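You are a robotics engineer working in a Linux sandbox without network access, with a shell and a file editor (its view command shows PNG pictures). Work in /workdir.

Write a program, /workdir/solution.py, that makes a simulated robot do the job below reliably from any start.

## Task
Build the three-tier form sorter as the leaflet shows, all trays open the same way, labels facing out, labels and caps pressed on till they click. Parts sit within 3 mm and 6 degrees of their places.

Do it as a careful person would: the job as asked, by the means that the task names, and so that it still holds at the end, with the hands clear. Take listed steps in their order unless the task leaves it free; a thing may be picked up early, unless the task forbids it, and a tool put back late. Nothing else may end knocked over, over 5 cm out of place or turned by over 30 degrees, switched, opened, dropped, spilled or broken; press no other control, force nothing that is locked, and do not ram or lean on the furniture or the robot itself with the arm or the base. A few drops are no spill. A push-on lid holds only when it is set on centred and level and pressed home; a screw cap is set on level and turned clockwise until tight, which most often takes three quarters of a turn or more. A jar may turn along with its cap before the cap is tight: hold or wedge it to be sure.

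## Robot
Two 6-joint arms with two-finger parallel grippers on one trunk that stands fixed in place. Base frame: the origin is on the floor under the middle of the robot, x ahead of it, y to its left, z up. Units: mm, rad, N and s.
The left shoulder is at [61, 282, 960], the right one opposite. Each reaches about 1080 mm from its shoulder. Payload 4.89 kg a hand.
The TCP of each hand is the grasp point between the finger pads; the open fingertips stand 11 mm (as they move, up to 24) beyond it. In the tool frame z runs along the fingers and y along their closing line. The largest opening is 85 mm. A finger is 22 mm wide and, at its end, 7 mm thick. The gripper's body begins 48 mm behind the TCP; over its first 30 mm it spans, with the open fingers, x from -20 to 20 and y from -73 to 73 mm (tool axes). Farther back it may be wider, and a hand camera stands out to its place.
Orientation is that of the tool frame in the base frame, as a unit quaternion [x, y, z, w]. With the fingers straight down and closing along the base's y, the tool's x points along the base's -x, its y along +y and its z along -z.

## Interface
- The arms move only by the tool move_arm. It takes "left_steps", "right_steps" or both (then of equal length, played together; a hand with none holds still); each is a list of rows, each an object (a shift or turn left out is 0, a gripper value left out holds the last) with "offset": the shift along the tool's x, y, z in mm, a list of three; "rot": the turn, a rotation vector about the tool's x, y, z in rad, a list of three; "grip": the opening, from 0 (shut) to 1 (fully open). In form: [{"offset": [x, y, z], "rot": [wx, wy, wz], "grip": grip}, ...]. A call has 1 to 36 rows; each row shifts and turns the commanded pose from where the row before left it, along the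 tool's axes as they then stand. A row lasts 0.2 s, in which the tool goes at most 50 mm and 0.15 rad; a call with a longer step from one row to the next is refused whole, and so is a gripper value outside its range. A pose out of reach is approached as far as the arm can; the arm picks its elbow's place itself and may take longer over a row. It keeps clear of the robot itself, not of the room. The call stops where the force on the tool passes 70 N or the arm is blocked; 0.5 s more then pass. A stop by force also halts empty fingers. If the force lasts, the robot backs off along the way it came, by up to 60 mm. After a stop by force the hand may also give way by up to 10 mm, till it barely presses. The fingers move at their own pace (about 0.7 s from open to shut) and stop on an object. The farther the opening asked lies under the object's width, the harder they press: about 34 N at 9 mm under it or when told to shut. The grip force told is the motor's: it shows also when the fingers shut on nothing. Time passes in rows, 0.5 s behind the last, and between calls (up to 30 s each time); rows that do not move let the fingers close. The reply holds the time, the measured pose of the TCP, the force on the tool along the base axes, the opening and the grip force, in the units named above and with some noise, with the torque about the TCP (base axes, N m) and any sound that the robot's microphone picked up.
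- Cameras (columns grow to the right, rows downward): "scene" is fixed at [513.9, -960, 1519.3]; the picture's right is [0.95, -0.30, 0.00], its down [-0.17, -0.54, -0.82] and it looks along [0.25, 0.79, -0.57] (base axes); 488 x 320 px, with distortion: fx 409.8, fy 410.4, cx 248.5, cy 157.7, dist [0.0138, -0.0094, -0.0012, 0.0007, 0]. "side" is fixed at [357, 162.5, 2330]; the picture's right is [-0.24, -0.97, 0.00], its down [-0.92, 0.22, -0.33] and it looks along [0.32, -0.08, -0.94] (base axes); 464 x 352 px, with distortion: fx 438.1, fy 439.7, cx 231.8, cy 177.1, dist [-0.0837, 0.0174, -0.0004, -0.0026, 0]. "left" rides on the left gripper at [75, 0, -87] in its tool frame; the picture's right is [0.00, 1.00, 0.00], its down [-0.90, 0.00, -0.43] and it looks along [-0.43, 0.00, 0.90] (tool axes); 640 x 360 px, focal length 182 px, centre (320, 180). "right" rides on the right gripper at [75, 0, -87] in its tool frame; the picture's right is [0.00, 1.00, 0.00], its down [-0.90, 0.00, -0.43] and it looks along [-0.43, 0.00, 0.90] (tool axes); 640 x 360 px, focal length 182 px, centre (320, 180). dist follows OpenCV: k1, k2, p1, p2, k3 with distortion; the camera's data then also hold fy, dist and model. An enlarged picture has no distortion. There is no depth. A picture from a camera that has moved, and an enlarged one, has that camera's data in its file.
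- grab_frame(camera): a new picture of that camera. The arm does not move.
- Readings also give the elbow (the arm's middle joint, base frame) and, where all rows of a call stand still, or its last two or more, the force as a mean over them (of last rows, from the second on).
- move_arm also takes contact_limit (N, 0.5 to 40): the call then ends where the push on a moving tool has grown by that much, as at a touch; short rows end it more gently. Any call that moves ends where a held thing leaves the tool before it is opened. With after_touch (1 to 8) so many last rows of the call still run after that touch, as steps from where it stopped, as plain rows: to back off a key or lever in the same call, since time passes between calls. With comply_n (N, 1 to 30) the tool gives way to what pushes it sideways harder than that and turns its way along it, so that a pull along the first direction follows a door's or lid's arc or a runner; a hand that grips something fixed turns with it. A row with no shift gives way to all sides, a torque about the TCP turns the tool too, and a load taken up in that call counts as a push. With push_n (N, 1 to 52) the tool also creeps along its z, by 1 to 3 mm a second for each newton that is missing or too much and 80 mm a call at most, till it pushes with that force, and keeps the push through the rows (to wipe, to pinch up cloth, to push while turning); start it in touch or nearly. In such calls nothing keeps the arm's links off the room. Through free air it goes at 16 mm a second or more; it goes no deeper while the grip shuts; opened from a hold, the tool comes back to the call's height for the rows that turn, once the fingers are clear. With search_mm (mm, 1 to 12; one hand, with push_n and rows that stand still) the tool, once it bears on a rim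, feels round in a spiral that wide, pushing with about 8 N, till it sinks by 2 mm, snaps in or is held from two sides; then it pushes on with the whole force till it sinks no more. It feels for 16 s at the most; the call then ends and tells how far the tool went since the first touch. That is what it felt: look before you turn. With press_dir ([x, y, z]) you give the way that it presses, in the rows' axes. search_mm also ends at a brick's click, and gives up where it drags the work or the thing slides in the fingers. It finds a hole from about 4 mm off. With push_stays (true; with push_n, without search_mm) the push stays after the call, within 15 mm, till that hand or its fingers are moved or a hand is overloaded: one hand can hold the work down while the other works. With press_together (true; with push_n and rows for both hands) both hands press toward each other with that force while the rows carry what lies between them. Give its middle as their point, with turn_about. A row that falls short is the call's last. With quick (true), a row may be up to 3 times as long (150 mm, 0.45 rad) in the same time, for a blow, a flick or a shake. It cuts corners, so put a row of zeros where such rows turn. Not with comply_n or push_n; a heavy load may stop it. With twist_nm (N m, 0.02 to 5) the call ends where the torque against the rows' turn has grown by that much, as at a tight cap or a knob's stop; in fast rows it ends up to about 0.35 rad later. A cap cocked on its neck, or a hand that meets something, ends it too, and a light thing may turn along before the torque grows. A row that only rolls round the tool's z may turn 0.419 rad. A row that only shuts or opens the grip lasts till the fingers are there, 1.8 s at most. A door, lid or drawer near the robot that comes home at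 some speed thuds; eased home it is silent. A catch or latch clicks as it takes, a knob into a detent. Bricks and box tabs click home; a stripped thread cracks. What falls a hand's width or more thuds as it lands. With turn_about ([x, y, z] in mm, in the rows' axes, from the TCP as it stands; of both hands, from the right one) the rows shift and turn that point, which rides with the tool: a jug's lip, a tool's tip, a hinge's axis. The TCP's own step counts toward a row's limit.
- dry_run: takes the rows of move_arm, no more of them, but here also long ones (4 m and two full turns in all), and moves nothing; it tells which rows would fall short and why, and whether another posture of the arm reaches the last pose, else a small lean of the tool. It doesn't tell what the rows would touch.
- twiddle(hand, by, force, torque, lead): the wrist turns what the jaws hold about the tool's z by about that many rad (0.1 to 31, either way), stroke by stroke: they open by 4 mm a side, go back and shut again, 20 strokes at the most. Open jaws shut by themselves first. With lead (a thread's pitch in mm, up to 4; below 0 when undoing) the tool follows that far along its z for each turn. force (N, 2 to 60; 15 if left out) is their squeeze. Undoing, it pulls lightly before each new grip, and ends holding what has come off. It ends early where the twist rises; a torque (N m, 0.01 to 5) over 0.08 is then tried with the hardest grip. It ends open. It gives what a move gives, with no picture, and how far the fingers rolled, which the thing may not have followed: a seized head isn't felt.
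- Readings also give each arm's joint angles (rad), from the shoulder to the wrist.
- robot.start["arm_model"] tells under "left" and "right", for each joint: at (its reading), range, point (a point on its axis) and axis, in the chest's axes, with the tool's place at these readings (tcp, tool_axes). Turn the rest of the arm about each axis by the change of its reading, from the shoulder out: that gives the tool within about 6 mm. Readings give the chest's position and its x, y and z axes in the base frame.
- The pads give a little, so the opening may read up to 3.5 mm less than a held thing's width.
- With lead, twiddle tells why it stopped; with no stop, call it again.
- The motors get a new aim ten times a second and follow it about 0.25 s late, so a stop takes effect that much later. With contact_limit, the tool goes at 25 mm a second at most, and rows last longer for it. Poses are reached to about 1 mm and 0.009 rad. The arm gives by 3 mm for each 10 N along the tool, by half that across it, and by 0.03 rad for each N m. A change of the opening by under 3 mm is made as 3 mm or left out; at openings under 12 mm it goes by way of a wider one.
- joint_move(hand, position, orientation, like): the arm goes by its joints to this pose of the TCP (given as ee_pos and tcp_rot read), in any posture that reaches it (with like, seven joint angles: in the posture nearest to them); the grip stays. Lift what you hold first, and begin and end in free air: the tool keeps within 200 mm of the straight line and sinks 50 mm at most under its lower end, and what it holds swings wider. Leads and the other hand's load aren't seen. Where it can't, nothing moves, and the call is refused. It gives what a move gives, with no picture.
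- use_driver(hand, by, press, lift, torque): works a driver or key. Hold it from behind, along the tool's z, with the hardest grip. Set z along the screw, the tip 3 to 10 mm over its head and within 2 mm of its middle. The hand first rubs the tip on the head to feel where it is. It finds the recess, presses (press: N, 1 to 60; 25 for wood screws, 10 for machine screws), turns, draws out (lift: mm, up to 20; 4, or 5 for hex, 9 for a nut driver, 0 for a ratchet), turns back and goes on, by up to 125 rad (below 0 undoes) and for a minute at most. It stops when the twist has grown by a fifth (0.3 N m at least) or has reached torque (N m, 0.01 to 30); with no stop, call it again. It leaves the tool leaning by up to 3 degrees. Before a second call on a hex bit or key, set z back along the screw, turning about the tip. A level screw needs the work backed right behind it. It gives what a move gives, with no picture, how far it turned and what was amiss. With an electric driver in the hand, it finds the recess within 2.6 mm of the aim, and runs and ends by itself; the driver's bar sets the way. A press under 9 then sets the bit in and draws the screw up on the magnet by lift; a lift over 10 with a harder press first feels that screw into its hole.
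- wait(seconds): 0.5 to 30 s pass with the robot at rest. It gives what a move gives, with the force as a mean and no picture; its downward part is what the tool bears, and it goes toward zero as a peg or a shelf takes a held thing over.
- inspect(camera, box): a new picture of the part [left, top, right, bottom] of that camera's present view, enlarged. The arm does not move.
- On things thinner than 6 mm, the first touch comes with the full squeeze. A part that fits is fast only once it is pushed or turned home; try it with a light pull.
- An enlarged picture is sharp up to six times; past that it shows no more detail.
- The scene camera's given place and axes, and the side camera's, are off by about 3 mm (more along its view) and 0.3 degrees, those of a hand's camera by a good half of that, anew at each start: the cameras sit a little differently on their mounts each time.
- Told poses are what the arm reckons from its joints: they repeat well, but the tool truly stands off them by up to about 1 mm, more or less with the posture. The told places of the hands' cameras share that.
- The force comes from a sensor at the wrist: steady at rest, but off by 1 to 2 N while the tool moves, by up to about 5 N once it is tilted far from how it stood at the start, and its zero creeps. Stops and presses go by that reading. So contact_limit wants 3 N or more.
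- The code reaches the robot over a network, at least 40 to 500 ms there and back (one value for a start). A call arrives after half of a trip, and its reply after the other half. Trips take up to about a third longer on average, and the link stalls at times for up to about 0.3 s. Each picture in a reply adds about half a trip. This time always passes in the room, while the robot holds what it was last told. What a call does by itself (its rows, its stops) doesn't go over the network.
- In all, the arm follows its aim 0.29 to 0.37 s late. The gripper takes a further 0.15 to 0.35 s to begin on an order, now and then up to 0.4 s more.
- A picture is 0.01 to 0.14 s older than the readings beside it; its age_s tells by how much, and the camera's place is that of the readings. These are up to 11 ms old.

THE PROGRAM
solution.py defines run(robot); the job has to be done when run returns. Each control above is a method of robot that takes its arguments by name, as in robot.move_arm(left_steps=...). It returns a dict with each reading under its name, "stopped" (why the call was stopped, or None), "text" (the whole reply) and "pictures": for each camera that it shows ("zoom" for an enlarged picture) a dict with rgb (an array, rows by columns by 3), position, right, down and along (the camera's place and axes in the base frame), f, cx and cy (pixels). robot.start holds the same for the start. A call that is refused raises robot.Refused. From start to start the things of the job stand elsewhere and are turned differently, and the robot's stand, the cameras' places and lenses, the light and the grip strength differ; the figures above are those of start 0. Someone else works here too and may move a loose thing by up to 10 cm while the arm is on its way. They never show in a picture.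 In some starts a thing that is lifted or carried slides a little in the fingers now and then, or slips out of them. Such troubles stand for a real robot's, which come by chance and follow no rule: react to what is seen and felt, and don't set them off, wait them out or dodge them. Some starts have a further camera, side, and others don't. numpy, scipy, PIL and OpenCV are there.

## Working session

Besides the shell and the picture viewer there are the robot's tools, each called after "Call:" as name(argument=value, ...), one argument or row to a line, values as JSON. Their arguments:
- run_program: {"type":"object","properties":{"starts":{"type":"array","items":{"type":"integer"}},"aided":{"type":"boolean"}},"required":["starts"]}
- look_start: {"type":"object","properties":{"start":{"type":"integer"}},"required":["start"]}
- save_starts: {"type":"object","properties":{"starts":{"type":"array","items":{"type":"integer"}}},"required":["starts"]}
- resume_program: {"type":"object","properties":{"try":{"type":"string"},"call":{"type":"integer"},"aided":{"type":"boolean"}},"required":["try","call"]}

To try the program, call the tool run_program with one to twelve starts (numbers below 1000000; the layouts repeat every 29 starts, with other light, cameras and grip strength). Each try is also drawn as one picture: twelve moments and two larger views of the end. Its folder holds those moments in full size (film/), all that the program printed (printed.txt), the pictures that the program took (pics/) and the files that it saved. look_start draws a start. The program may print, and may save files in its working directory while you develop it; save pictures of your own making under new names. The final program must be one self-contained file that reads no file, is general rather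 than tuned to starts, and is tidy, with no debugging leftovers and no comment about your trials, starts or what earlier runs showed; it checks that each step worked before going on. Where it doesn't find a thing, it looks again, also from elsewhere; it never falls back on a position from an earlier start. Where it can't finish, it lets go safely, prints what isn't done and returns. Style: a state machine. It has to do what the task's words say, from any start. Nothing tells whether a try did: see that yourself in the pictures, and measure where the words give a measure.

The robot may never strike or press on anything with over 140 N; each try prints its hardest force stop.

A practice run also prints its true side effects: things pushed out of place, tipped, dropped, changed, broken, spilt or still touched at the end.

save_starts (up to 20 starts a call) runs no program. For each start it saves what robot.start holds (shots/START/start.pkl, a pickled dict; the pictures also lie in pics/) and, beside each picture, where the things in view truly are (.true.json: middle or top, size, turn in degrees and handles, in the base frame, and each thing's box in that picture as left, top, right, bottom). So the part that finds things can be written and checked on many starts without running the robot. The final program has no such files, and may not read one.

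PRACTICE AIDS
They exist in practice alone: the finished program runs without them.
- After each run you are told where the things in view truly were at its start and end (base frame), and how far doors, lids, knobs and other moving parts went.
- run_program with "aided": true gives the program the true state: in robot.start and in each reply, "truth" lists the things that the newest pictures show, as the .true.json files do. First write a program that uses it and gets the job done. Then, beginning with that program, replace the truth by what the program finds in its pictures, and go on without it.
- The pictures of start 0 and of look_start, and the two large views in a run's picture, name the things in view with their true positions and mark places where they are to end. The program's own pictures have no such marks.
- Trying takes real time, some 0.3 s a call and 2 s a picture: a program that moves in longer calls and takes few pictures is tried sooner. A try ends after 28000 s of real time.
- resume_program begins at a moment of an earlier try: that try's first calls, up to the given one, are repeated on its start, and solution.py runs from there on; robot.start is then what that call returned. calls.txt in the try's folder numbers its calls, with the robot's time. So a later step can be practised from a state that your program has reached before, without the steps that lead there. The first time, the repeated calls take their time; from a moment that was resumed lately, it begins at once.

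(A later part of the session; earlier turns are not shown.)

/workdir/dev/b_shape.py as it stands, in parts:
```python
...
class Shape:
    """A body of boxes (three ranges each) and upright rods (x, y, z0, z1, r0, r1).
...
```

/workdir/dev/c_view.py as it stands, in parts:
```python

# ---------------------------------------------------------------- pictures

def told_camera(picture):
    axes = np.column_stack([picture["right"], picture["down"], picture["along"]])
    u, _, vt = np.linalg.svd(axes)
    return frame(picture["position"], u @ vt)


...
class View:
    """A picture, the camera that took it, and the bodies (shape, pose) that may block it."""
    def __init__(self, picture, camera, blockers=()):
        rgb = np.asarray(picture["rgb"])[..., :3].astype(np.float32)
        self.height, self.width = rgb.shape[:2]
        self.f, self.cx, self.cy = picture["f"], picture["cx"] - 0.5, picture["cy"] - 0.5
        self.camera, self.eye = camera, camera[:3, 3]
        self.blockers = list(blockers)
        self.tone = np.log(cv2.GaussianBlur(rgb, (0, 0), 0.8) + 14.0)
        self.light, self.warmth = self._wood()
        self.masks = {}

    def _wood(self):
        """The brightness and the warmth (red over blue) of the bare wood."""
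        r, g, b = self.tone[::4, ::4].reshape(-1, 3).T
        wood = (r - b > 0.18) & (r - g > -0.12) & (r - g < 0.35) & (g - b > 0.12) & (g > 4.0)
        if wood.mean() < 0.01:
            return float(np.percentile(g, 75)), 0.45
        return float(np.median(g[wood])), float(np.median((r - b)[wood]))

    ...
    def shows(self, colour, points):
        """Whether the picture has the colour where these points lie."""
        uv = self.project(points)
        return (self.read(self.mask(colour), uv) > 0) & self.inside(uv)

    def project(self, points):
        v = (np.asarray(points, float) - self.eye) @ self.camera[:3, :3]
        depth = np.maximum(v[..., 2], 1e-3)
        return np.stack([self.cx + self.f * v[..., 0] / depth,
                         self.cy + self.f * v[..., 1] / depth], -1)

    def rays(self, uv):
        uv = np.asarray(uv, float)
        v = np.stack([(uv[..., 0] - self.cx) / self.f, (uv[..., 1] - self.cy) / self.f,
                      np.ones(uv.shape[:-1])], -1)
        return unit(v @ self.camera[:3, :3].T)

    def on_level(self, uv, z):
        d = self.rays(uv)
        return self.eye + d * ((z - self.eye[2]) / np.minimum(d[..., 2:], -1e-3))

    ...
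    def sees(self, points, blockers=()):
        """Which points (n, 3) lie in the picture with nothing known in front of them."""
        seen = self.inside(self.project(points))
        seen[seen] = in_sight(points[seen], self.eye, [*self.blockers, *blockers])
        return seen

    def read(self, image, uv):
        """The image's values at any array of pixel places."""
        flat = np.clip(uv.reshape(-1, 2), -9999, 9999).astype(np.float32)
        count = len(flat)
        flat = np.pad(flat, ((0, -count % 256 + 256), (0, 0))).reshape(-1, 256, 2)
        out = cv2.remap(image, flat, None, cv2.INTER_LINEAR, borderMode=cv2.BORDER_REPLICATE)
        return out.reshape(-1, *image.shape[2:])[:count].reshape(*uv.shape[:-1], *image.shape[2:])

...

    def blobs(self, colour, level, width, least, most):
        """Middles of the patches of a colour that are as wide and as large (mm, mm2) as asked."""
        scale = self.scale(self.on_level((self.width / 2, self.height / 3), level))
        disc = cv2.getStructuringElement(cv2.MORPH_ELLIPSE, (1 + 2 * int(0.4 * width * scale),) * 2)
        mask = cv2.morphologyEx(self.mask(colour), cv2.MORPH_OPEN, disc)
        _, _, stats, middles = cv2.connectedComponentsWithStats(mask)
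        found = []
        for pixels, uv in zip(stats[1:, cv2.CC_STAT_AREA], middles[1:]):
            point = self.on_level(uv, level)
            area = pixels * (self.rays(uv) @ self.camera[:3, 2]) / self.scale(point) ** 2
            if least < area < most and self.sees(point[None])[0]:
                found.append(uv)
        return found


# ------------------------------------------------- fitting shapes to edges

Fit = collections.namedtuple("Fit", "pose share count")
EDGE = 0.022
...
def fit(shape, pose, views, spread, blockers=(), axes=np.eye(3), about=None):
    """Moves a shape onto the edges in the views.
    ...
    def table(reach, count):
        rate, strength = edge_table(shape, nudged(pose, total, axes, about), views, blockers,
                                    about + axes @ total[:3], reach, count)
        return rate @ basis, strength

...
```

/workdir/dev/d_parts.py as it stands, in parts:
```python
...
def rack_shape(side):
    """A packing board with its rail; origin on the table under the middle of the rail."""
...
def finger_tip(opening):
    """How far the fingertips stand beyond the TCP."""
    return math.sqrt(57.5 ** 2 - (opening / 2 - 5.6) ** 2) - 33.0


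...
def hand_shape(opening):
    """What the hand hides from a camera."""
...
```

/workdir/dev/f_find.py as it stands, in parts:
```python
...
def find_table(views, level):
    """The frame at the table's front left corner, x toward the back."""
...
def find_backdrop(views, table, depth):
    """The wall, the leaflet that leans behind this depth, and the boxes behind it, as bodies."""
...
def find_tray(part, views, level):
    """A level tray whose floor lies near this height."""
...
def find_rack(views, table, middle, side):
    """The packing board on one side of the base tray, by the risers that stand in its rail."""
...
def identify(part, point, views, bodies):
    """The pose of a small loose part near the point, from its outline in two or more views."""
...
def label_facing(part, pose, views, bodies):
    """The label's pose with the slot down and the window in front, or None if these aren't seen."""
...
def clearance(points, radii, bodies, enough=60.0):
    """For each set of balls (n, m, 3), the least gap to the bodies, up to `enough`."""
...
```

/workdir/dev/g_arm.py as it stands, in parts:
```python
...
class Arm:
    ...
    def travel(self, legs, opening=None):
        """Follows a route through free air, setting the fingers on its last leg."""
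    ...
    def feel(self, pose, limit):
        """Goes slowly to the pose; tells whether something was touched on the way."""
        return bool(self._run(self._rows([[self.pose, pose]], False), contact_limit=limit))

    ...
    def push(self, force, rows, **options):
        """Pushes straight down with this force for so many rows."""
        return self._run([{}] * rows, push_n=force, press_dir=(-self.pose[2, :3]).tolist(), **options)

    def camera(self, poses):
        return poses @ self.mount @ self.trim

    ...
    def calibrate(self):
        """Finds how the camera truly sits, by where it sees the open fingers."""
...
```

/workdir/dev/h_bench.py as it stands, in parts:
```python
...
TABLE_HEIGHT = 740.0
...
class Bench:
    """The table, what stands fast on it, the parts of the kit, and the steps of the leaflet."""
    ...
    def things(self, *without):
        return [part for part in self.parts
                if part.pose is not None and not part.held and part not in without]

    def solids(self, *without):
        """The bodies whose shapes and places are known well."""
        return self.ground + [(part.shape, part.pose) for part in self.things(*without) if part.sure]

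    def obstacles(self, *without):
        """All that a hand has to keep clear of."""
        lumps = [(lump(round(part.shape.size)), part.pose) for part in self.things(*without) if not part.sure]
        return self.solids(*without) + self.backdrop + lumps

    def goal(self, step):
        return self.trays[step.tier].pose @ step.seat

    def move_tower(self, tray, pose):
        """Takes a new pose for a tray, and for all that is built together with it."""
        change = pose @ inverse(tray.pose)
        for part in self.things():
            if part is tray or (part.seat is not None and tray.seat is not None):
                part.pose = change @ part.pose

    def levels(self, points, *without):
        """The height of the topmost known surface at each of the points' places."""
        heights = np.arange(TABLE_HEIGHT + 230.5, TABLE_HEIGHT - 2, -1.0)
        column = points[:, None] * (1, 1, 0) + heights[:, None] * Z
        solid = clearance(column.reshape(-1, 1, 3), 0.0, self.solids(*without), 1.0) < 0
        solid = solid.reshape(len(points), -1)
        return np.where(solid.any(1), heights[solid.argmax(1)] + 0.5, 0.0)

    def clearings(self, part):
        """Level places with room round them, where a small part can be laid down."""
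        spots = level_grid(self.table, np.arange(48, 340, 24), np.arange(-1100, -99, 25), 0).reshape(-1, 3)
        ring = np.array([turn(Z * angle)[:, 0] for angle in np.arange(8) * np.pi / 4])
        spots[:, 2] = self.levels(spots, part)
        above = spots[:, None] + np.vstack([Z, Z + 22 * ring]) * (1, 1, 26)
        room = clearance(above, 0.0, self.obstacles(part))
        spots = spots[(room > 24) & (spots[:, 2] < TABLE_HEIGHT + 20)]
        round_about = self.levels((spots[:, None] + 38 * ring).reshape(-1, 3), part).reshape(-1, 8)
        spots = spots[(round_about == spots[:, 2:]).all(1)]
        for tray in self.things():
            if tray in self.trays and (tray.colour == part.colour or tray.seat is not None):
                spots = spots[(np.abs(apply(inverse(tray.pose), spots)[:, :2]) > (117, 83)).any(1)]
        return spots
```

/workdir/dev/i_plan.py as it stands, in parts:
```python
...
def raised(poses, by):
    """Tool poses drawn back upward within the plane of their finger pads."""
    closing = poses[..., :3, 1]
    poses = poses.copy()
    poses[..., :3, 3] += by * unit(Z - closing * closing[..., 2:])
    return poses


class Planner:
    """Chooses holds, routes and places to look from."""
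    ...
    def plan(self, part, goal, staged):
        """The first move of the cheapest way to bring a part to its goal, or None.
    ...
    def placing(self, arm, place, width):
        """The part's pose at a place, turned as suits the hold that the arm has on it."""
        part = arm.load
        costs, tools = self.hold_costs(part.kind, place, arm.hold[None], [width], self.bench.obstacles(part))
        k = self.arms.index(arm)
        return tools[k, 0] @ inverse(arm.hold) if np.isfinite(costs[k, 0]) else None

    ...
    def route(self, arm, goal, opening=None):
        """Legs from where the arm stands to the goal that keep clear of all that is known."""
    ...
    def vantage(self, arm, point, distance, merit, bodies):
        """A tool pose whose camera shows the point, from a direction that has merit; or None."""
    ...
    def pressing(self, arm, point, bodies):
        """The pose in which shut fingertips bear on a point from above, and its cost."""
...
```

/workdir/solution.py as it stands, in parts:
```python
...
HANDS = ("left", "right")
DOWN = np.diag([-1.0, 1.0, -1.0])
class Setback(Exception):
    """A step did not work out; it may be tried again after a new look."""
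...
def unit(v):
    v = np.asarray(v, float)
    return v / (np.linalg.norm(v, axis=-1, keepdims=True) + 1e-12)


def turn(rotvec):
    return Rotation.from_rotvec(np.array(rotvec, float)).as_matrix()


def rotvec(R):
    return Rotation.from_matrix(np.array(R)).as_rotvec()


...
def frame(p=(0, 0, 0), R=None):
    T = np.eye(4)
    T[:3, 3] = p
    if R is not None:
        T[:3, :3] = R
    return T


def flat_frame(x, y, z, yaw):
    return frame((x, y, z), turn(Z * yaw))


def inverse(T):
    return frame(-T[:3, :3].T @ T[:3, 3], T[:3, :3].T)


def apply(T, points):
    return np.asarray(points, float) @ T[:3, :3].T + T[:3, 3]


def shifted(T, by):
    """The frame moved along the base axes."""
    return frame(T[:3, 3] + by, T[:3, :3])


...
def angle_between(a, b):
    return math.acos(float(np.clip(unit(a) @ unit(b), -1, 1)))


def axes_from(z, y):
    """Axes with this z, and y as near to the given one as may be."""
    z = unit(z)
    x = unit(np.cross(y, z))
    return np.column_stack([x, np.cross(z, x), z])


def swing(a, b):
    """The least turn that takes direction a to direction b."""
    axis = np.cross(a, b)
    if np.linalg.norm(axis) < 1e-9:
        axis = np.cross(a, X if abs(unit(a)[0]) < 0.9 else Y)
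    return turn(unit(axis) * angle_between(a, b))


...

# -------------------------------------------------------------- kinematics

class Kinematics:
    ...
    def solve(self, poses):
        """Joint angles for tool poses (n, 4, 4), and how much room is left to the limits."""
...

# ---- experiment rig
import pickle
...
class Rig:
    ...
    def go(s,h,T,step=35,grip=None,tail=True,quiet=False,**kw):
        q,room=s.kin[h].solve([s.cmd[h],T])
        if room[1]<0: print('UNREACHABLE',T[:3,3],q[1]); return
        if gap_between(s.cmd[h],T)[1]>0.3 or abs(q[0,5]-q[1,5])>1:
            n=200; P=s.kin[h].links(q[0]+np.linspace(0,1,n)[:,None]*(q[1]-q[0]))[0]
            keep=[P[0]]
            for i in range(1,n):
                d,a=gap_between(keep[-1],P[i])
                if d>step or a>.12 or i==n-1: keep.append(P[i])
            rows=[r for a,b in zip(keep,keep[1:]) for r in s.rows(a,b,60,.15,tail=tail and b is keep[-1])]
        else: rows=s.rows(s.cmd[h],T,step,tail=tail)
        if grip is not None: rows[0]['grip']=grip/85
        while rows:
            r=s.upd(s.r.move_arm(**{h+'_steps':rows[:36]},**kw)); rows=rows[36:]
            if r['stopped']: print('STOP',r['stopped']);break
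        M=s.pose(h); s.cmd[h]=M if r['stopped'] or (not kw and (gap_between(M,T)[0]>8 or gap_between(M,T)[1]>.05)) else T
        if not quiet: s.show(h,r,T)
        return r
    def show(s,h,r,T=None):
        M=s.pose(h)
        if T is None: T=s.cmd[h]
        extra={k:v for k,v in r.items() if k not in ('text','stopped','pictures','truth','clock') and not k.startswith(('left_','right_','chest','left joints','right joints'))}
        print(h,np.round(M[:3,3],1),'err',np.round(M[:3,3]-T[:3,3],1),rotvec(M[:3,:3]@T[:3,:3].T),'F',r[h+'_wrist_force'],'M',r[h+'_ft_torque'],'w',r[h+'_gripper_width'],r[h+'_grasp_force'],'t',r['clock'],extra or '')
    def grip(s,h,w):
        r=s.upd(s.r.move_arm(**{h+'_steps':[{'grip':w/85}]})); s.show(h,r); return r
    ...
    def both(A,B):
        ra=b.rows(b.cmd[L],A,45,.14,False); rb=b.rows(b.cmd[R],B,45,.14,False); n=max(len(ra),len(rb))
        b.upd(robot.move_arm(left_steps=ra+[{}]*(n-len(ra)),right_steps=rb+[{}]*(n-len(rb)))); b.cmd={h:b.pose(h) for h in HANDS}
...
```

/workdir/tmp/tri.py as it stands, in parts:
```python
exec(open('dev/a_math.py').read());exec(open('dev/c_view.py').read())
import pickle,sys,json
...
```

```bash
cd /workdir && python3 - <<'E'
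s=open('dev/c_view.py').read()
a=s.index("    def blobs(self"); b=s.index("\n\n# ------------------------------------------------- fitting")
s=s[:a]+'''    def blobs(self, colour, level, width, least, most, known=()):
        """Middles of the patches of a colour that are as wide and as large (mm, mm2) as asked.

        What lies within the outline of a known set of points is left out.
        """
        mask = self.mask(colour).copy()
        for points in known:
            points = points[(points - self.eye) @ self.camera[:3, 2] > 20]
            if len(points) > 2:
                hull = cv2.convexHull(np.clip(self.project(points), -9999, 9999).astype(np.int32))
                cv2.fillConvexPoly(mask, hull, 0)
                cv2.polylines(mask, [hull], True, 0, 1 + int(4 * self.scale(points.mean(0))))
        scale = self.scale(self.on_level((self.width / 2, self.height / 3), level))
        disc = cv2.getStructuringElement(cv2.MORPH_ELLIPSE, (1 + 2 * int(0.4 * width * scale),) * 2)
        _, _, stats, middles = cv2.connectedComponentsWithStats(cv2.morphologyEx(mask, cv2.MORPH_OPEN, disc))
        found = []
        for pixels, uv in zip(stats[1:, cv2.CC_STAT_AREA], middles[1:]):
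            point = self.on_level(uv, level)
            area = pixels * (self.rays(uv) @ self.camera[:3, 2]) / self.scale(point) ** 2
            if least < area < most and self.sees(point[None])[0]:
                found.append(uv)
        return found
'''+s[b:]
open('dev/c_view.py','w').write(s)
s=open('dev/h_bench.py').read()
s=s.replace("    def goal(self, step):",'''    def surface(self, eye, ray):
        """Where a ray first meets a known surface, or None."""
        points = eye + np.arange(40, 1200, 1.5)[:, None] * ray
        solid = clearance(points[:, None], 0.0, self.solids(), 1.0) < 0
        return points[solid.argmax()] if solid.any() else None

    def goal(self, step):''')
open('dev/h_bench.py','w').write(s)
E
cat > dev/j_eyes.py <<'E'


# ----------------------------------------------------------------- looking

OVERVIEWS = [((620, 230, 1050), 0.35), ((540, 190, 1130), 0.5), ((680, 260, 1100), 0.25)]
PARKING = (420, 300, 1070)
PATCHES = {"label": (9, 330, 2600), "cap": (11, 130, 1000)}


class Eyes:
    """Takes the hands' cameras to where they are needed and keeps the bench up to date."""

    def __init__(self, bench, arms, planner):
        self.bench, self.arms, self.planner = bench, arms, planner

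    def view(self, arm, point=None, radius=0.0):
        picture = arm.picture(point, radius)
        hands = [(hand_shape(round(min(each.opening, 85))), each.pose) for each in self.arms]
        return View(picture, told_camera(picture) @ arm.trim, hands)

    def bring(self, arm, pose, opening=None):
        """Takes an arm to a pose by a free way."""
        if opening is not None and abs(opening - arm.opening) < 3:
            opening = None
        arm.travel(self.planner.route(arm, pose, opening), opening)

    def park(self, arm):
        place = np.array(PARKING) * (1, arm.kinematics.side, 1)
        if np.linalg.norm(arm.pose[:3, 3] - place) > 20:
            roll = arm.kinematics.solve(arm.pose)[0][0, 5]
            self.bring(arm, frame(place, turn(Z * np.clip(roll, -1.5, 1.5) * -arm.kinematics.side) @ DOWN))

    def look_from(self, point, distance, merit, *without):
        """Brings the handier camera to bear on a point; gives the arm, or None."""
        bodies = self.bench.solids(*without) + self.bench.backdrop
        for arm in sorted(self.arms, key=lambda each: -each.kinematics.side * point[1]):
            if arm.load is None:
                self.park(self.planner.other(arm))
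                pose = self.planner.vantage(arm, point, distance, merit, bodies)
                if pose is not None:
                    self.bring(arm, pose)
                    return arm
        return None

    def overview(self, attempt):
        """A whole picture by each hand from high over the table's front."""
        place, pitch = OVERVIEWS[attempt % len(OVERVIEWS)]
        for arm in self.arms:
            self.bring(arm, frame(np.array(place) * (1, arm.kinematics.side, 1), turn(-Y * pitch) @ DOWN), 85)
        return [self.view(arm) for arm in self.arms]

    def survey(self, attempt):
        """Finds the table, the trays, the racks with what they hold, and the loose parts."""
        bench = self.bench
        views = self.overview(attempt)
        for arm in self.arms:
            arm.calibrate()
        for arm, view in zip(self.arms, views):
            view.move(arm.camera(arm.pose))
        bench.table = find_table(views, TABLE_HEIGHT)
        bench.ground = [(Shape([[(0, 750), (-1200, 0), (-40, 0)]], pitch=5000), bench.table)]
        bench.backdrop = find_backdrop(views, bench.table, 385)
        for part in bench.parts:
            part.pose, part.sure = None, False
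        for tray, level in zip(bench.trays, TABLE_HEIGHT + np.array([0, BOARD_TOP, BOARD_TOP])):
            tray.pose, tray.sure = find_tray(tray, views, level), True
            if tray.pose is None:
                raise Setback(f"the {tray.name} is not seen")
        for side in (-1, 1):
            views += self.survey_rack(side, attempt)
        self.sight(views)

    def survey_rack(self, side, attempt):
        bench, views = self.bench, []
        along, across = bench.table[:3, 0], bench.table[:3, 1]
        base = bench.trays[0].pose[:3, 3]
        middle = base + side * 410 * across + 30 * Z
        for lean in (-0.45, 0.3):
            wanted = unit(Z + lean * along - side * 0.2 * (1 + attempt) * across)
            arm = self.look_from(middle, 280, lambda way: 6 * way @ wanted)
            if arm is not None:
                views += [self.view(arm, middle + step * along, 95) for step in (-80, 80)]
        views += [self.view(arm)] if arm is not None else []
        guess = find_rack(views, bench.table, base, side)
        if guess is None:
            raise Setback("a rack is not seen")
        rack = fit(rack_shape(side), guess, views, (4, 4, 0.3, 0, 0, 0.02), bench.solids()).pose
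        bench.ground.append((rack_shape(side), rack))
        stock = [(bench.risers, frame((x, 0, RAIL_TOP + 20)), 2) for x in RAIL_RISERS]
        stock += [(bench.caps, frame((x, 0, RAIL_TOP + 7)), 2) for x in RAIL_CAPS]
        stock += [([bench.divider], flat_frame(0, -HOLDER_Y, BOARD_TOP + 20, np.pi / 2), 15)] * (side < 0)
        for parts, slot, play in stock:
            part = next((each for each in parts if each.pose is None), None)
            if part is not None:
                found = fit(part.shape, rack @ slot, views, (play, 2, 0.5, 0, 0, 0), bench.solids(), rack[:3, :3])
                note("stock", part.name, found.pose, found.share, found.count, self.painted(part, found.pose, views))
                if found.share > 0.45 and self.painted(part, found.pose, views) > 0.6:
                    part.pose, part.sure = found.pose, True
        return views

    def painted(self, part, pose, views):
        """The share of a part's visible bulk that shows its colour."""
        if part.colour == "pale":
            return 1.0
        points = apply(pose, 0.75 * part.shape.points if part in self.bench.caps + self.bench.labels
                       else part.shape.points * (0.9, 0.9, 0))
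        shown = [view.shows(part.colour, points[view.sees(points, self.bench.solids(part))]) for view in views]
        return float(np.concatenate(shown).mean()) if sum(map(len, shown)) > 5 else 0.0

    def sightings(self, part, views):
        """Places where the views show a patch like the part that no known thing accounts for."""
        bench = self.bench
        known = [apply(other.pose, other.shape.points) for other in bench.things()
                 if other.sure and (other.colour == part.colour or other is bench.divider)]
        shape, pose = bench.backdrop[1]
        known.append(apply(pose, shape.points[shape.points[:, 0] < 0] * (0, 1, 0.95) + (0, 0, 14)))
        points = []
        for view in views:
            for uv in view.blobs(part.colour, TABLE_HEIGHT + 12, *PATCHES[part.name.split()[-1]], known):
                ray = view.rays(uv)
                point = bench.surface(view.eye, ray)
                if point is not None and point[2] > TABLE_HEIGHT - 2:
                    point = point + ray * 9 / min(ray[2], -0.3)
                    if clearance(point[None, None], 0.0, bench.backdrop, 1.0)[0] > -12:
                        points.append(point)
        places, points = [], np.reshape(points, (-1, 3))
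        while len(points):
            near = np.linalg.norm(points[:, None] - points, axis=2) < 1.1 * part.shape.size
            group = near[near.sum(1).argmax()]
            places.append((int(group.sum()), points[group].mean(0)))
            points = points[~group]
        return places

    def sight(self, views, votes=2):
        """Gives rough places to those labels and caps that have none."""
        bench = self.bench
        for parts in [[label] for label in bench.labels] + [bench.caps]:
            if all(part.pose is not None for part in parts):
                continue
            for count, point in self.sightings(parts[0], views):
                missing = [part for part in parts if part.pose is None]
                taken = [part.pose[:3, 3] for part in parts if part.pose is not None and not part.held]
                note("sighting", parts[0].name, count, point)
                if missing and count >= votes and all(np.linalg.norm(point - other) > 15 for other in taken):
                    missing[0].pose = frame(point)

    def examine(self, part):
        """Looks at a sighted part from several sides till it is clear how it lies."""
        bench, views, pose = self.bench, [], None
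        point = part.pose[:3, 3].copy()

        def merit(way):
            apart = min([angle_between(way, view.eye - point) for view in views] + [0.9])
            sideways = 0.0 if pose is None else abs(way @ pose[:3, 2])
            return 2 * apart + sideways - 2 * abs(angle_between(way, Z) - 0.62)

        for _ in range(5):
            arm = self.look_from(point, 185, merit, part)
            if arm is None:
                break
            views.append(self.view(arm, point, 62))
            if len(views) >= 3:
                pose = identify(part, point, views, bench.solids(part))
                if pose is None or self.recognise(part, pose, views):
                    break
        keep("examine", part=part.name, point=point, views=views, bodies=bench.solids(part), pose=part.pose)
        if not part.sure:
            part.pose = None
            raise Setback(f"it is not clear how the {part.name} lies")
        self.sight(views)
        for other in bench.things():
            if not other.sure and np.linalg.norm(other.pose[:3, 3] - point) < 55:
                self.recognise(other, identify(other, other.pose[:3, 3], views, bench.solids(other)), views)

    def recognise(self, part, pose, views):
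        """Takes the pose for the part's, if the views tell which way round it lies."""
        if pose is not None and part in self.bench.labels:
            pose = label_facing(part, pose, views, self.bench.solids(part))
        if pose is not None:
            part.pose, part.sure = self.bench.settled(part, pose), True
            note("recognised", part.name, pose, part.pose)
        return pose is not None

    def refit(self, part, views, spread, *hiding):
        """Fits a part where it is thought to be; gives the pose, or None if it isn't there."""
        found = fit(part.shape, part.pose, views, spread, self.bench.solids(part) + list(hiding))
        painted = self.painted(part, found.pose, views)
        note("refit", part.name, found.pose[:3, 3] - part.pose[:3, 3], rotvec(found.pose[:3, :3] @ part.pose[:3, :3].T), found.share, found.count, painted)
        keep("refit", part=part.name, views=views, prior=part.pose, pose=found.pose, bodies=self.bench.solids(part) + list(hiding))
        return found.pose if found.share > 0.35 and found.count > 12 and painted > 0.4 else None

    def in_hand(self, arm, views):
        """Brings the hold on the arm's load up to date with what the views show."""
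        part = arm.load
        pose, pads = arm.pose @ inverse(arm.hold), apply(arm.pose, (0, 0, finger_tip(arm.opening) - 8))
        droop = 0.06 if part in self.bench.trays else 0.01
        close, wide = (fit(part.shape, pose, views, spread, (), arm.pose[:3, :3], pads) for spread in
                       ((1.2, 0.3, 1.2, droop, 0.05, 0.01), (8, 0.5, 8, droop, 0.3, 0.02)))
        found = wide if wide.share > close.share + 0.08 else close
        D = inverse(arm.pose) @ found.pose @ arm.hold
        note("in hand", part.name, D[:3, 3], rotvec(D[:3, :3]), close.share, wide.share, found.count)
        keep("hand", part=part.name, views=views, prior=pose, pose=found.pose, bodies=[], tool=arm.pose)
        if found.share < 0.25:
            raise Setback(f"the {part.name} is not seen in the hand")
        arm.hold = inverse(found.pose) @ arm.pose
E
python3 - <<'E'
s=open('/workdir/dev/c_view.py').read()
s=s.replace("""        self.camera, self.eye = camera, camera[:3, 3]
        self.blockers""","""        self.move(camera)
        self.blockers""").replace("    def _wood(self):","""    def move(self, camera):
        self.camera, self.eye = camera, camera[:3, 3]

    def _wood(self):""")
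open('/workdir/dev/c_view.py','w').write(s)
s=open('/workdir/dev/h_bench.py').read()
s=s.replace("    def clearings(self, part):",'''    def settled(self, part, pose):
        """The pose with a round part's y axis level, and laid flat where it nearly lies flat."""
        R, round_part = pose[:3, :3], len(part.shape.rods) > 0
        if round_part and abs(R[2, 2]) < 0.995:
            R = axes_from(R[:, 2], np.cross(Z, R[:, 2]))
        up = np.abs(R[2]).argmax()
        flat = frame(pose[:3, 3], swing(R[:, up] * np.sign(R[2, up]), Z) @ R)
        points = apply(flat, part.shape.points)
        drop = points[:, 2].min() - self.levels(pose[None, :3, 3], part)[0]
        if abs(R[2, up]) > (0.985 if round_part else 0.996) and abs(drop) < 2:
            return shifted(flat, -drop * Z)
        return frame(pose[:3, 3], R)

    def clearings(self, part):''')
open('/workdir/dev/h_bench.py','w').write(s)
E
cat > dev/k_work.py <<'E'


# ------------------------------------------------------- the state machine

HOVER = 45.0


class Builder:
    """Works through the leaflet. Each state is a method that returns the next state."""

    def __init__(self, robot):
        self.bench = Bench()
        self.arms = [Arm(robot, hand) for hand in HANDS]
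        self.planner = Planner(self.bench, self.arms)
        self.eyes = Eyes(self.bench, self.arms, self.planner)
        self.todo = list(self.bench.steps)
        self.setbacks = 0
        self.part = self.move = self.place = None

    def run(self, state):
        while state is not None:
            checkpoint(self, state)
            try:
                state = state()
            except Setback as setback:
                print(f"Setback: {setback}")
                self.setbacks += 1
                state = self.recover if self.setbacks < 3 else self.give_up

    def survey(self):
        self.eyes.survey(self.setbacks)
        self.bench.trays[0].seat = np.eye(4)
        return self.choose

    def choose(self):
        """Picks the part for the next step and plans its next move."""
        if not self.todo:
            return self.finish
        bench, step = self.bench, self.todo[0]
        goal = bench.goal(step)
        loose = [part for part in step.choices if part.seat is None]
        known = [part for part in loose if part.pose is not None]
        if not known:
            raise Setback(f"no {loose[0].name} has been found")
        aside = 2 * (goal[:3, 3] - bench.trays[0].pose[:3, 3]) * (0, 2, 0)
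        known.sort(key=lambda part: np.linalg.norm(part.pose[:3, 3] - goal[:3, 3] - aside))
        for part in known:
            self.part = part
            near = [other for other in bench.things() if not other.sure
                    and np.linalg.norm(other.pose[:3, 3] - part.pose[:3, 3]) < 50 + other.shape.size]
            if not part.sure:
                return self.examine
            self.move = self.planner.plan(part, goal, False)
            if (self.move is None or self.move.cost > 6) and part.kind.rests:
                self.move = self.planner.plan(part, goal, True)
            if self.move is not None:
                note("move", step.name, self.move.arm.hand, self.move.cost, self.move.width, self.move.final, self.move.pick, self.move.place)
                return self.fetch
            if near:
                self.part = near[0]
                return self.examine
        raise Setback(f"no way is found to take the {step.name}")

    def examine(self):
        self.eyes.examine(self.part)
        return self.choose

    def fetch(self):
        """Looks at the part once more from right over it, grips it and lifts it."""
        part, move, arm = self.part, self.move, self.move.arm
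        large = part.shape.size > 50
        spare = self.planner.spare(move.pick, move.width, self.bench.obstacles(part), 24)
        opening = min(move.width + max(spare, move.spare), 85)
        self.eyes.park(self.planner.other(arm))
        self.eyes.bring(arm, raised(move.pick, HOVER), opening)
        view = self.eyes.view(arm, None if large else part.pose[:3, 3], part.shape.size + 14)
        found = self.eyes.refit(part, [view], (3, 3, 0.4, 0.005, 0.005, 0.02 if large else 0.1 * (abs(part.pose[2, 2]) < 0.9 or part in self.bench.labels)))
        if found is None:
            part.sure = False
            raise Setback(f"the {part.name} is not where it was")
        pick = found @ inverse(part.pose) @ move.pick
        part.pose = found
        arm.go(raised(pick, 22))
        if arm.feel(pick, 8):
            arm.go(raised(pick, HOVER))
            raise Setback(f"the fingers met something beside the {part.name}")
        miss = inverse(pick) @ arm.pose
        arm.grip(max(move.width - 9, 0))
        note("gripped", miss[:3, 3], rotvec(miss[:3, :3]), arm.opening, arm.force)
        if not move.width - 4.5 < arm.opening < move.width + 2.5:
            arm.grip(opening)
            arm.go(raised(pick, HOVER))
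            part.sure = False
            raise Setback(f"the {part.name} was not gripped as meant")
        arm.load, part.held = part, True
        arm.hold = move.hold @ frame(miss[:3, 3] * (1, 0, 1), turn(Y * rotvec(miss[:3, :3])))
        arm.go(shifted(arm.pose, Z * 35))
        note("lifted", arm.opening, arm.force)
        if large:
            self.eyes.in_hand(arm, [self.eyes.view(arm)])
        return self.carry

    def carry(self):
        """Brings the part over its place and looks at both."""
        part, move, arm = self.part, self.move, self.move.arm
        step, large = self.todo[0], self.part.shape.size > 50
        support = self.bench.trays[step.tier]
        place = self.planner.placing(arm, self.bench.goal(step) if move.final else move.place, move.width)
        if place is None:
            raise Setback(f"the {part.name} can't be set down as it is held")
        above = Z * (part.kind.entry + 12 if move.final else 25)
        self.eyes.bring(arm, shifted(place, above) @ arm.hold)
        views = [self.eyes.view(arm)] if move.final else []
        if not large:
            views.append(self.eyes.view(arm, place[:3, 3] + 0.6 * above, part.shape.size + 16))
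        self.eyes.in_hand(arm, views if large else views[-1:])
        if move.final:
            found = self.eyes.refit(support, views, (3, 3, 1, 0.004, 0.004, 0.015), (part.shape, arm.pose @ inverse(arm.hold)))
            if found is None:
                raise Setback(f"the {support.name} is not where it was")
            place = found @ inverse(support.pose) @ place
            self.bench.move_tower(support, found)
        self.place = place
        return self.set_down

    def set_down(self):
        """Lowers the part till it bears, and lets go if it is deep enough."""
        part, move, arm = self.part, self.move, self.move.arm
        tool = self.place @ arm.hold
        arm.go(shifted(tool, Z * ((part.kind.entry if move.final else 0) + 4)))
        note("over", arm.pose[:3, 3] - tool[:3, 3], rotvec(arm.pose[:3, :3] @ tool[:3, :3].T), arm.force)
        touched = arm.feel(shifted(tool, -3 * Z), 6 if move.final else 3)
        note("down", touched, arm.pose[:3, 3] - tool[:3, 3], rotvec(arm.pose[:3, :3] @ tool[:3, :3].T), arm.force, arm.heard)
        if arm.pose[2, 3] - tool[2, 3] > 3.5:
            arm.push(10, 3, search_mm=4)
            note("searched", arm.pose[:3, 3] - tool[:3, 3], arm.force, arm.heard)
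        if arm.pose[2, 3] - tool[2, 3] > 3.5:
            arm.go(shifted(arm.pose, Z * (part.kind.entry + 12)))
            raise Setback(f"the {part.name} does not go in")
        arm.grip(move.width + self.planner.spare(arm.pose, move.width, self.bench.obstacles(part), 16))
        arm.load, part.held, part.pose = None, False, self.place
        arm.go(raised(arm.pose, HOVER))
        return self.check if move.final else self.choose

    def check(self):
        part, arm, step = self.part, self.move.arm, self.todo[0]
        view = self.eyes.view(arm, None if part.shape.size > 50 else part.pose[:3, 3], part.shape.size + 14)
        found = self.eyes.refit(part, [view], (1.5, 1.5, 2, 0.02, 0.02, 0.02))
        if found is None:
            raise Setback(f"the {part.name} is not seen in its place")
        if part in self.bench.labels + self.bench.caps:
            return self.press
        return self.tick

    def press(self):
        """Presses a label or a cap home with the shut fingertips."""
        part, step = self.part, self.todo[0]
        top = apply(part.pose, Z * part.shape.most[2])
        options = [(*self.planner.pressing(arm, top, self.bench.obstacles(part)), arm) for arm in self.arms]
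        tool, cost, arm = min(options, key=lambda option: option[1] + 0.5 * (option[2] is not self.move.arm))
        note("press", arm.hand, tool, cost)
        self.eyes.park(self.planner.other(arm))
        self.eyes.bring(arm, shifted(tool, 20 * Z), 0)
        arm.grip(0)
        arm.feel(shifted(tool, -2 * Z), 4)
        note("touch", arm.pose[:3, 3] - tool[:3, 3], arm.force, arm.heard)
        for force in (18, 32, 50):
            stopped = arm.push(force, 5)
            note("pushed", force, arm.pose[:3, 3] - tool[:3, 3], arm.force, arm.heard, stopped)
            if arm.heard:
                break
        arm.go(shifted(tool, 30 * Z))
        return self.tick

    def tick(self):
        step = self.todo.pop(0)
        self.part.seat, self.setbacks = step.seat, 0
        print(f"Done: {step.name}")
        return self.choose

    def recover(self):
        return self.give_up

    def finish(self):
        for arm in self.arms:
            self.eyes.park(arm)

    def give_up(self):
        print("Not done:", ", ".join(step.name for step in self.todo))
E
cat > dev/z_dev.py <<'E'


# ---- development only
import pickle, os, json, time
np.set_printoptions(precision=2, suppress=True, linewidth=200)
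DEV = dict(calls=0, kept=0, clock=0.0)
def _fmt(x):
    if isinstance(x, np.ndarray):
        if x.shape == (4, 4): return f"<{x[0,3]:.1f} {x[1,3]:.1f} {x[2,3]:.1f} x{x[:3,0].round(2)} z{x[:3,2].round(2)}>"
        return str(x.round(3 if np.abs(x).max() < .2 else 1).tolist()).replace(',', '')
    if isinstance(x, (float, np.floating)): return f"{x:.2f}"
    return str(x)
def note(*a):
    open('log.txt', 'a').write(f"{DEV['calls']:4d} " + ' '.join(map(_fmt, a)) + '\n')
def _slim(v):
    return dict(jpg=cv2.imencode('.png', np.clip(np.exp(v.tone) - 14, 0, 255).round().astype(np.uint8))[1] if not hasattr(v, 'raw') else cv2.imencode('.png', v.raw)[1], f=v.f, cx=v.cx + .5, cy=v.cy + .5, camera=v.camera, blockers=[_body(b) for b in v.blockers])
def _body(b): return (dict(b[0].__dict__), b[1])
def keep(tag, **kw):
    kw['views'] = [_slim(v) for v in kw['views']]; kw['bodies'] = [_body(b) for b in kw['bodies']]
    pickle.dump(kw, open(f"k{DEV['calls']:04d}_{tag}.pkl", 'wb'))
_vi = View.__init__
def _vinit(s, picture, *a):
    s.raw = np.ascontiguousarray(np.asarray(picture['rgb'])[..., :3]); _vi(s, picture, *a)
View.__init__ = _vinit
class Counted:
    def __init__(s, r): s._r = r; s.start = r.start; s.Refused = r.Refused
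    def __getattr__(s, n):
        f = getattr(s._r, n)
        def g(**kw):
            DEV['calls'] += 1
            r = f(**kw); DEV['clock'] = r.get('clock', DEV['clock']); DEV['last'] = r
            extra = {k: v for k, v in r.items() if v and k not in ('text', 'pictures', 'truth', 'clock') and not k.startswith(('left_', 'right_', 'chest'))}
            if extra and n == 'move_arm': note('   reply', extra)
            return r
        return g
def _dump(o, b):
    if isinstance(o, Part): return ('P', b.bench.parts.index(o))
    if isinstance(o, Arm): return ('A', b.arms.index(o))
    if isinstance(o, Step): return ('S', o.name)
    if isinstance(o, Shape): return ('H', dict(o.__dict__))
    if isinstance(o, Move): return ('M', [_dump(x, b) for x in o])
    if type(o) is list: return ('L', [_dump(x, b) for x in o])
    if type(o) is tuple: return ('T', [_dump(x, b) for x in o])
    return ('V', o)
def _load(t, b):
    k, o = t
    if k == 'H': s = Shape.__new__(Shape); s.__dict__.update(o); return s
    if k in 'LTM': o = [_load(x, b) for x in o]
    return dict(P=lambda: b.bench.parts[o], A=lambda: b.arms[o], S=lambda: next(s for s in b.bench.steps if s.name == o), M=lambda: Move(*o), T=lambda: tuple(o)).get(k, lambda: o)()
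SKIP = ('bench', 'arms', 'planner', 'eyes', 'robot', 'kinematics', 'kind', 'shape', 'steps', 'parts')
def _objs(b): return [b, b.bench, b.eyes, *b.arms, *b.bench.parts]
def checkpoint(b, state):
    note('==', state.__name__, f"t={DEV['clock']:.0f} cpu={time.process_time():.0f}")
    pickle.dump(dict(state=state.__name__, start={k: v for k, v in b.arms[0].robot.start.items() if k != 'pictures'} | {'pictures': {k: dict(p, rgb=np.zeros(p['rgb'].shape[:2] + (0,))) for k, p in b.arms[0].robot.start['pictures'].items()}},
                     objs=[{k: _dump(v, b) for k, v in o.__dict__.items() if k not in SKIP} for o in _objs(b)]), open(f"c{DEV['calls']:04d}.pkl", 'wb'))
    if DEV.get('until') and DEV['until'](b, state): raise SystemExit
def restore(robot, path):
    c = pickle.load(open(path, 'rb')); robot.start = c['start']; b = Builder(robot)
    for o, d in zip(_objs(b), c['objs']): o.__dict__.update({k: _load(v, b) for k, v in d.items()})
    return b, getattr(b, c['state'])
def run(robot):
    robot = Counted(robot)
    if RESUME:
        DEV['calls'] = int(RESUME[-8:-4]); b, state = restore(robot, RESUME)
    else:
        b = Builder(robot); state = b.survey
    try:
        if 'experiment' in globals(): state = experiment(b, state)
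        b.run(state)
    except SystemExit: pass
E
cat > mk.sh <<'E'
#!/bin/bash
# mk.sh [checkpoint|-] [experiment file]
cd /workdir; cat dev/[a-w]_*.py dev/z_dev.py > solution.py
R="None"; [ -n "$1" ] && [ "$1" != "-" ] && R="'/workdir/$1'"
echo "RESUME = $R" >> solution.py
[ -n "$2" ] && cat $2 >> solution.py
python3 -m pyflakes solution.py 2>/dev/null; python3 -c "import ast;ast.parse(open('solution.py').read())" && wc -l solution.py
E
chmod +x mk.sh; echo "DEV['until']=lambda b,s: len(b.todo)<len(b.bench.steps)-2" > tmp/x1.py; ./mk.sh - tmp/x1.py
```

```text
1867 solution.py
```

Call:
run_program(
  starts=[29,31,34,38,40],
)

```text
start 29: the program ran to its end; ended at 52 s after 30 calls; force stops 0; side effects: none; picture: runs/013_start29/film.png
truly, at the start (base frame, mm): blue form tray middle [830.0, 50.0, 758.0], turned -96.0 degrees; riser middle [713.0, 444.0, 784.0], turned -93.0 degrees; riser middle [672.0, -347.0, 784.0], turned -88.0 degrees; riser middle [759.0, 442.0, 784.0], turned -93.0 degrees; riser middle [943.0, 432.0, 784.0], turned -93.0 degrees; green form tray middle [819.0, 288.0, 766.0], turned -93.0 degrees; riser middle [718.0, -345.0, 784.0], turned -88.0 degrees; riser middle [805.0, 439.0, 784.0], turned -93.0 degrees; riser middle [902.0, -339.0, 784.0], turned -88.0 degrees; riser middle [764.0, -344.0, 784.0], turned -88.0 degrees; red form tray middle [782.0, -193.0, 766.0], turned -88.0 degrees; divider middle [789.0, -393.0, 768.0], turned 2.0 degrees; blue label clip middle [1090.0, 369.0, 746.0], turned -132.0 degrees; green label clip middle [927.0, 521.0, 750.0], turned -173.0 degrees; red label clip middle [856.0, 513.0, 754.0], turned -67.0 degrees; corner cap middle [851.0, 437.0, 767.0],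 turned 177.0 degrees
truly, at the end (base frame, mm): blue form tray middle [830.0, 50.0, 758.0], turned -96.0 degrees; riser middle [713.0, 444.0, 784.0], turned -93.0 degrees; riser middle [672.0, -347.0, 784.0], turned -88.0 degrees; riser middle [759.0, 442.0, 784.0], turned -93.0 degrees; riser middle [943.0, 432.0, 784.0], turned -93.0 degrees; green form tray middle [819.0, 288.0, 766.0], turned -93.0 degrees; riser middle [718.0, -345.0, 784.0], turned -88.0 degrees; riser middle [805.0, 439.0, 784.0], turned -93.0 degrees; riser middle [902.0, -339.0, 784.0], turned -88.0 degrees; riser middle [764.0, -344.0, 784.0], turned -88.0 degrees; red form tray middle [782.0, -193.0, 766.0], turned -88.0 degrees; divider middle [789.0, -393.0, 768.0], turned 2.0 degrees; blue label clip middle [1090.0, 369.0, 746.0], turned -132.0 degrees; green label clip middle [927.0, 521.0, 750.0], turned -173.0 degrees; red label clip middle [856.0, 513.0, 754.0], turned -67.0 degrees; corner cap middle [851.0, 437.0, 767.0], turned 177.0 degrees
Setback: it is not clear how the blue label lies
Not done: blue label, rear left riser on the blue tray, rear right riser on the blue tray, front left riser on the blue tray, front right riser on the blue tray, green tray, green label, rear left riser on the green tray, rear right riser on the green tray, front left riser on the green tray, front right riser on the green tray, red tray, divider, red label, rear left cap on the red tray, rear right cap on the red tray, front left cap on the red tray, front right cap on the red tray

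start 31: the program ran to its end; ended at 61 s after 36 calls; force stops 0; side effects: none; picture: runs/013_start31/film.png
truly, at the start (base frame, mm): blue form tray middle [774.0, -15.0, 758.0], turned -90.0 degrees; riser middle [689.0, 371.0, 784.0], turned -93.0 degrees; riser middle [670.0, -410.0, 784.0], turned -92.0 degrees; riser middle [734.0, 369.0, 784.0], turned -93.0 degrees; riser middle [918.0, 361.0, 784.0], turned -93.0 degrees; green form tray middle [796.0, 216.0, 766.0], turned -93.0 degrees; riser middle [716.0, -411.0, 784.0], turned -92.0 degrees; riser middle [780.0, 367.0, 784.0], turned -93.0 degrees; riser middle [900.0, -417.0, 784.0], turned -92.0 degrees; riser middle [762.0, -413.0, 784.0], turned -92.0 degrees; red form tray middle [790.0, -264.0, 766.0], turned -92.0 degrees; divider middle [783.0, -463.0, 768.0], turned -2.0 degrees; blue label clip middle [1084.0, 218.0, 746.0], turned 33.0 degrees; green label clip middle [916.0, 443.0, 752.0], turned -146.0 degrees; red label clip middle [769.0, 433.0, 754.0], turned 141.0 degrees; corner cap middle [973.0, 202.0, 749.0], turned 92.0 degrees
truly, at the end (base frame, mm): blue form tray middle [774.0, -15.0, 758.0], turned -90.0 degrees; riser middle [689.0, 371.0, 784.0], turned -93.0 degrees; riser middle [670.0, -410.0, 784.0], turned -92.0 degrees; riser middle [734.0, 369.0, 784.0], turned -93.0 degrees; riser middle [918.0, 361.0, 784.0], turned -93.0 degrees; green form tray middle [796.0, 216.0, 766.0], turned -93.0 degrees; riser middle [716.0, -411.0, 784.0], turned -92.0 degrees; riser middle [780.0, 367.0, 784.0], turned -93.0 degrees; riser middle [900.0, -417.0, 784.0], turned -92.0 degrees; riser middle [762.0, -413.0, 784.0], turned -92.0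 degrees; red form tray middle [790.0, -264.0, 766.0], turned -92.0 degrees; divider middle [783.0, -463.0, 768.0], turned -2.0 degrees; blue label clip middle [1072.0, 226.0, 746.0], turned -5.0 degrees; green label clip middle [916.0, 443.0, 752.0], turned -146.0 degrees; red label clip middle [769.0, 433.0, 754.0], turned 141.0 degrees; corner cap middle [973.0, 202.0, 749.0], turned 92.0 degrees
Setback: the left arm fell short: stopped in row 4 (left hand): the held thing left the tool; the commanded pose is now the measured one
Not done: blue label, rear left riser on the blue tray, rear right riser on the blue tray, front left riser on the blue tray, front right riser on the blue tray, green tray, green label, rear left riser on the green tray, rear right riser on the green tray, front left riser on the green tray, front right riser on the green tray, red tray, divider, red label, rear left cap on the red tray, rear right cap on the red tray, front left cap on the red tray, front right cap on the red tray

start 34: the program ran to its end; ended at 58 s after 39 calls; force stops 0; side effects: fs blue label is still touched; picture: runs/013_start34/film.png
truly, at the start (base frame, mm): blue form tray middle [787.0, 52.0, 758.0], turned -83.0 degrees; riser middle [644.0, 425.0, 784.0], turned -85.0 degrees; riser middle [713.0, -342.0, 784.0], turned -85.0 degrees; riser middle [690.0, 429.0, 784.0], turned -85.0 degrees; riser middle [874.0, 446.0, 784.0], turned -85.0 degrees; green form tray middle [773.0, 301.0, 766.0], turned -79.0 degrees; riser middle [759.0, -338.0, 784.0], turned -85.0 degrees; riser middle [736.0, 433.0, 784.0], turned -85.0 degrees; riser middle [942.0, -321.0, 784.0], turned -85.0 degrees; riser middle [805.0, -334.0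, 784.0], turned -85.0 degrees; red form tray middle [814.0, -182.0, 766.0], turned -85.0 degrees; divider middle [832.0, -381.0, 768.0], turned 5.0 degrees; blue label clip middle [844.0, 493.0, 758.0], turned 5.0 degrees; green label clip middle [624.0, 514.0, 751.0], turned 115.0 degrees; red label clip middle [707.0, 509.0, 754.0], turned 84.0 degrees; corner cap middle [951.0, 292.0, 749.0], turned -131.0 degrees
truly, at the end (base frame, mm): blue form tray middle [787.0, 52.0, 758.0], turned -83.0 degrees; riser middle [644.0, 425.0, 784.0], turned -85.0 degrees; riser middle [713.0, -342.0, 784.0], turned -85.0 degrees; riser middle [690.0, 429.0, 784.0], turned -85.0 degrees; riser middle [874.0, 446.0, 784.0], turned -85.0 degrees; green form tray middle [773.0, 301.0, 766.0], turned -79.0 degrees; riser middle [759.0, -338.0, 784.0], turned -85.0 degrees; riser middle [736.0, 433.0, 784.0], turned -85.0 degrees; riser middle [942.0, -321.0, 784.0], turned -85.0 degrees; riser middle [805.0, -334.0, 784.0], turned -85.0 degrees; red form tray middle [814.0, -182.0, 766.0], turned -85.0 degrees; divider middle [832.0, -381.0, 768.0], turned 5.0 degrees; blue label clip middle [672.0, 40.0, 787.0], turned -84.0 degrees; green label clip middle [624.0, 514.0, 751.0], turned 115.0 degrees; red label clip middle [707.0, 509.0, 754.0], turned 84.0 degrees; corner cap middle [951.0, 292.0, 749.0], turned -131.0 degrees
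Setback: the blue tray is not where it was
Not done: blue label, rear left riser on the blue tray, rear right riser on the blue tray, front left riser on the blue tray, front right riser on the blue tray, green tray, green label, rear left riser on the green tray, rear right riser on the green tray, front left riser on the green tray, front right riser on the green tray, red tray, divider, red label, rear left cap on the red tray, rear right cap on the red tray, front left cap on the red tray, front right cap on the red tray

start 38: the program ran to its end; ended at 39 s after 30 calls; force stops 0; side effects: none; picture: runs/013_start38/film.png
truly, at the start (base frame, mm): blue form tray middle [831.0, -102.0, 758.0], turned -86.0 degrees; riser middle [715.0, 300.0, 784.0], turned -94.0 degrees; riser middle [650.0, -493.0, 784.0], turned -90.0 degrees; riser middle [761.0, 296.0, 784.0], turned -94.0 degrees; riser middle [945.0, 283.0, 784.0], turned -94.0 degrees; green form tray middle [819.0, 142.0, 766.0], turned -94.0 degrees; riser middle [696.0, -493.0, 784.0], turned -90.0 degrees; riser middle [807.0, 293.0, 784.0], turned -94.0 degrees; riser middle [880.0, -494.0, 784.0], turned -90.0 degrees; riser middle [742.0, -493.0, 784.0], turned -90.0 degrees; red form tray middle [765.0, -343.0, 766.0], turned -90.0 degrees; divider middle [764.0, -543.0, 768.0], turned 0.0 degrees; blue label clip middle [1058.0, 214.0, 746.0], turned -98.0 degrees; green label clip middle [766.0, 360.0, 754.0], turned 39.0 degrees; red label clip middle [686.0, 383.0, 746.0], turned 38.0 degrees; corner cap middle [893.0, 257.0, 757.0], turned -167.0 degrees
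truly, at the end (base frame, mm): blue form tray middle [831.0, -102.0, 758.0], turned -86.0 degrees; riser middle [715.0, 300.0, 784.0], turned -94.0 degrees; riser middle [650.0, -493.0, 784.0], turned -90.0 degrees; riser middle [761.0, 296.0, 784.0], turned -94.0 degrees; riser middle [945.0, 283.0, 784.0], turned -94.0 degrees; green form tray middle [819.0, 142.0, 766.0], turned -94.0 degrees; riser middle [696.0, -493.0, 784.0], turned -90.0 degrees; riser middle [807.0, 293.0, 784.0], turned -94.0 degrees; riser middle [880.0, -494.0, 784.0], turned -90.0 degrees; riser middle [742.0, -493.0, 784.0], turned -90.0 degrees; red form tray middle [765.0, -343.0, 766.0], turned -90.0 degrees; divider middle [764.0, -543.0, 768.0], turned 0.0 degrees; blue label clip middle [1058.0, 214.0, 746.0], turned -98.0 degrees; green label clip middle [766.0, 360.0, 754.0], turned 39.0 degrees; red label clip middle [686.0, 383.0, 746.0], turned 38.0 degrees; corner cap middle [893.0, 257.0, 757.0], turned -167.0 degrees
Setback: it is not clear how the blue label lies
Not done: blue label, rear left riser on the blue tray, rear right riser on the blue tray, front left riser on the blue tray, front right riser on the blue tray, green tray, green label, rear left riser on the green tray, rear right riser on the green tray, front left riser on the green tray, front right riser on the green tray, red tray, divider, red label, rear left cap on the red tray, rear right cap on the red tray, front left cap on the red tray, front right cap on the red tray

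start 40: the program ran to its end; ended at 74 s after 42 calls; force stops 0; side effects: fs blue label is still touched; picture: runs/013_start40/film.png
truly, at the start (base frame, mm): blue form tray middle [807.0, 131.0, 758.0], turned -86.0 degrees; riser middle [640.0, 518.0, 784.0], turned -90.0 degrees; riser middle [690.0, -263.0, 784.0], turned -85.0 degrees; riser middle [686.0, 518.0, 784.0], turned -90.0 degrees; riser middle [870.0, 519.0, 784.0], turned -90.0 degrees; green form tray middle [755.0, 369.0, 766.0], turned -90.0 degrees; riser middle [735.0, -259.0, 784.0], turned -85.0 degrees; riser middle [732.0, 518.0, 784.0], turned -90.0 degrees; riser middle [919.0, -244.0, 784.0], turned -85.0 degrees; riser middle [781.0, -255.0, 784.0], turned -85.0 degrees; red form tray middle [791.0, -104.0, 766.0], turned -85.0 degrees; divider middle [808.0, -303.0, 768.0], turned 5.0 degrees; blue label clip middle [869.0, 570.0, 754.0], turned -153.0 degrees; green label clip middle [808.0, 600.0, 753.0], turned 86.0 degrees; red label clip middle [755.0, 569.0, 758.0], turned 0.0 degrees; corner cap middle [968.0, 472.0, 749.0], turned 34.0 degrees
truly, at the end (base frame, mm): blue form tray middle [807.0, 131.0, 758.0], turned -86.0 degrees; riser middle [640.0, 518.0, 784.0], turned -90.0 degrees; riser middle [690.0, -263.0, 784.0], turned -85.0 degrees; riser middle [686.0, 518.0, 784.0], turned -90.0 degrees; riser middle [870.0, 519.0, 784.0], turned -90.0 degrees; green form tray middle [755.0, 369.0, 766.0], turned -90.0 degrees; riser middle [735.0, -259.0, 784.0], turned -85.0 degrees; riser middle [732.0, 518.0, 784.0], turned -90.0 degrees; riser middle [919.0, -244.0, 784.0], turned -85.0 degrees; riser middle [781.0, -255.0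, 784.0], turned -85.0 degrees; red form tray middle [791.0, -104.0, 766.0], turned -85.0 degrees; divider middle [808.0, -303.0, 768.0], turned 5.0 degrees; blue label clip middle [696.0, 124.0, 790.0], turned 94.0 degrees; green label clip middle [808.0, 600.0, 753.0], turned 86.0 degrees; red label clip middle [755.0, 569.0, 758.0], turned 0.0 degrees; corner cap middle [968.0, 472.0, 749.0], turned 34.0 degrees
Setback: the blue tray is not where it was
Not done: blue label, rear left riser on the blue tray, rear right riser on the blue tray, front left riser on the blue tray, front right riser on the blue tray, green tray, green label, rear left riser on the green tray, rear right riser on the green tray, front left riser on the green tray, front right riser on the green tray, red tray, divider, red label, rear left cap on the red tray, rear right cap on the red tray, front left cap on the red tray, front right cap on the red tray
```

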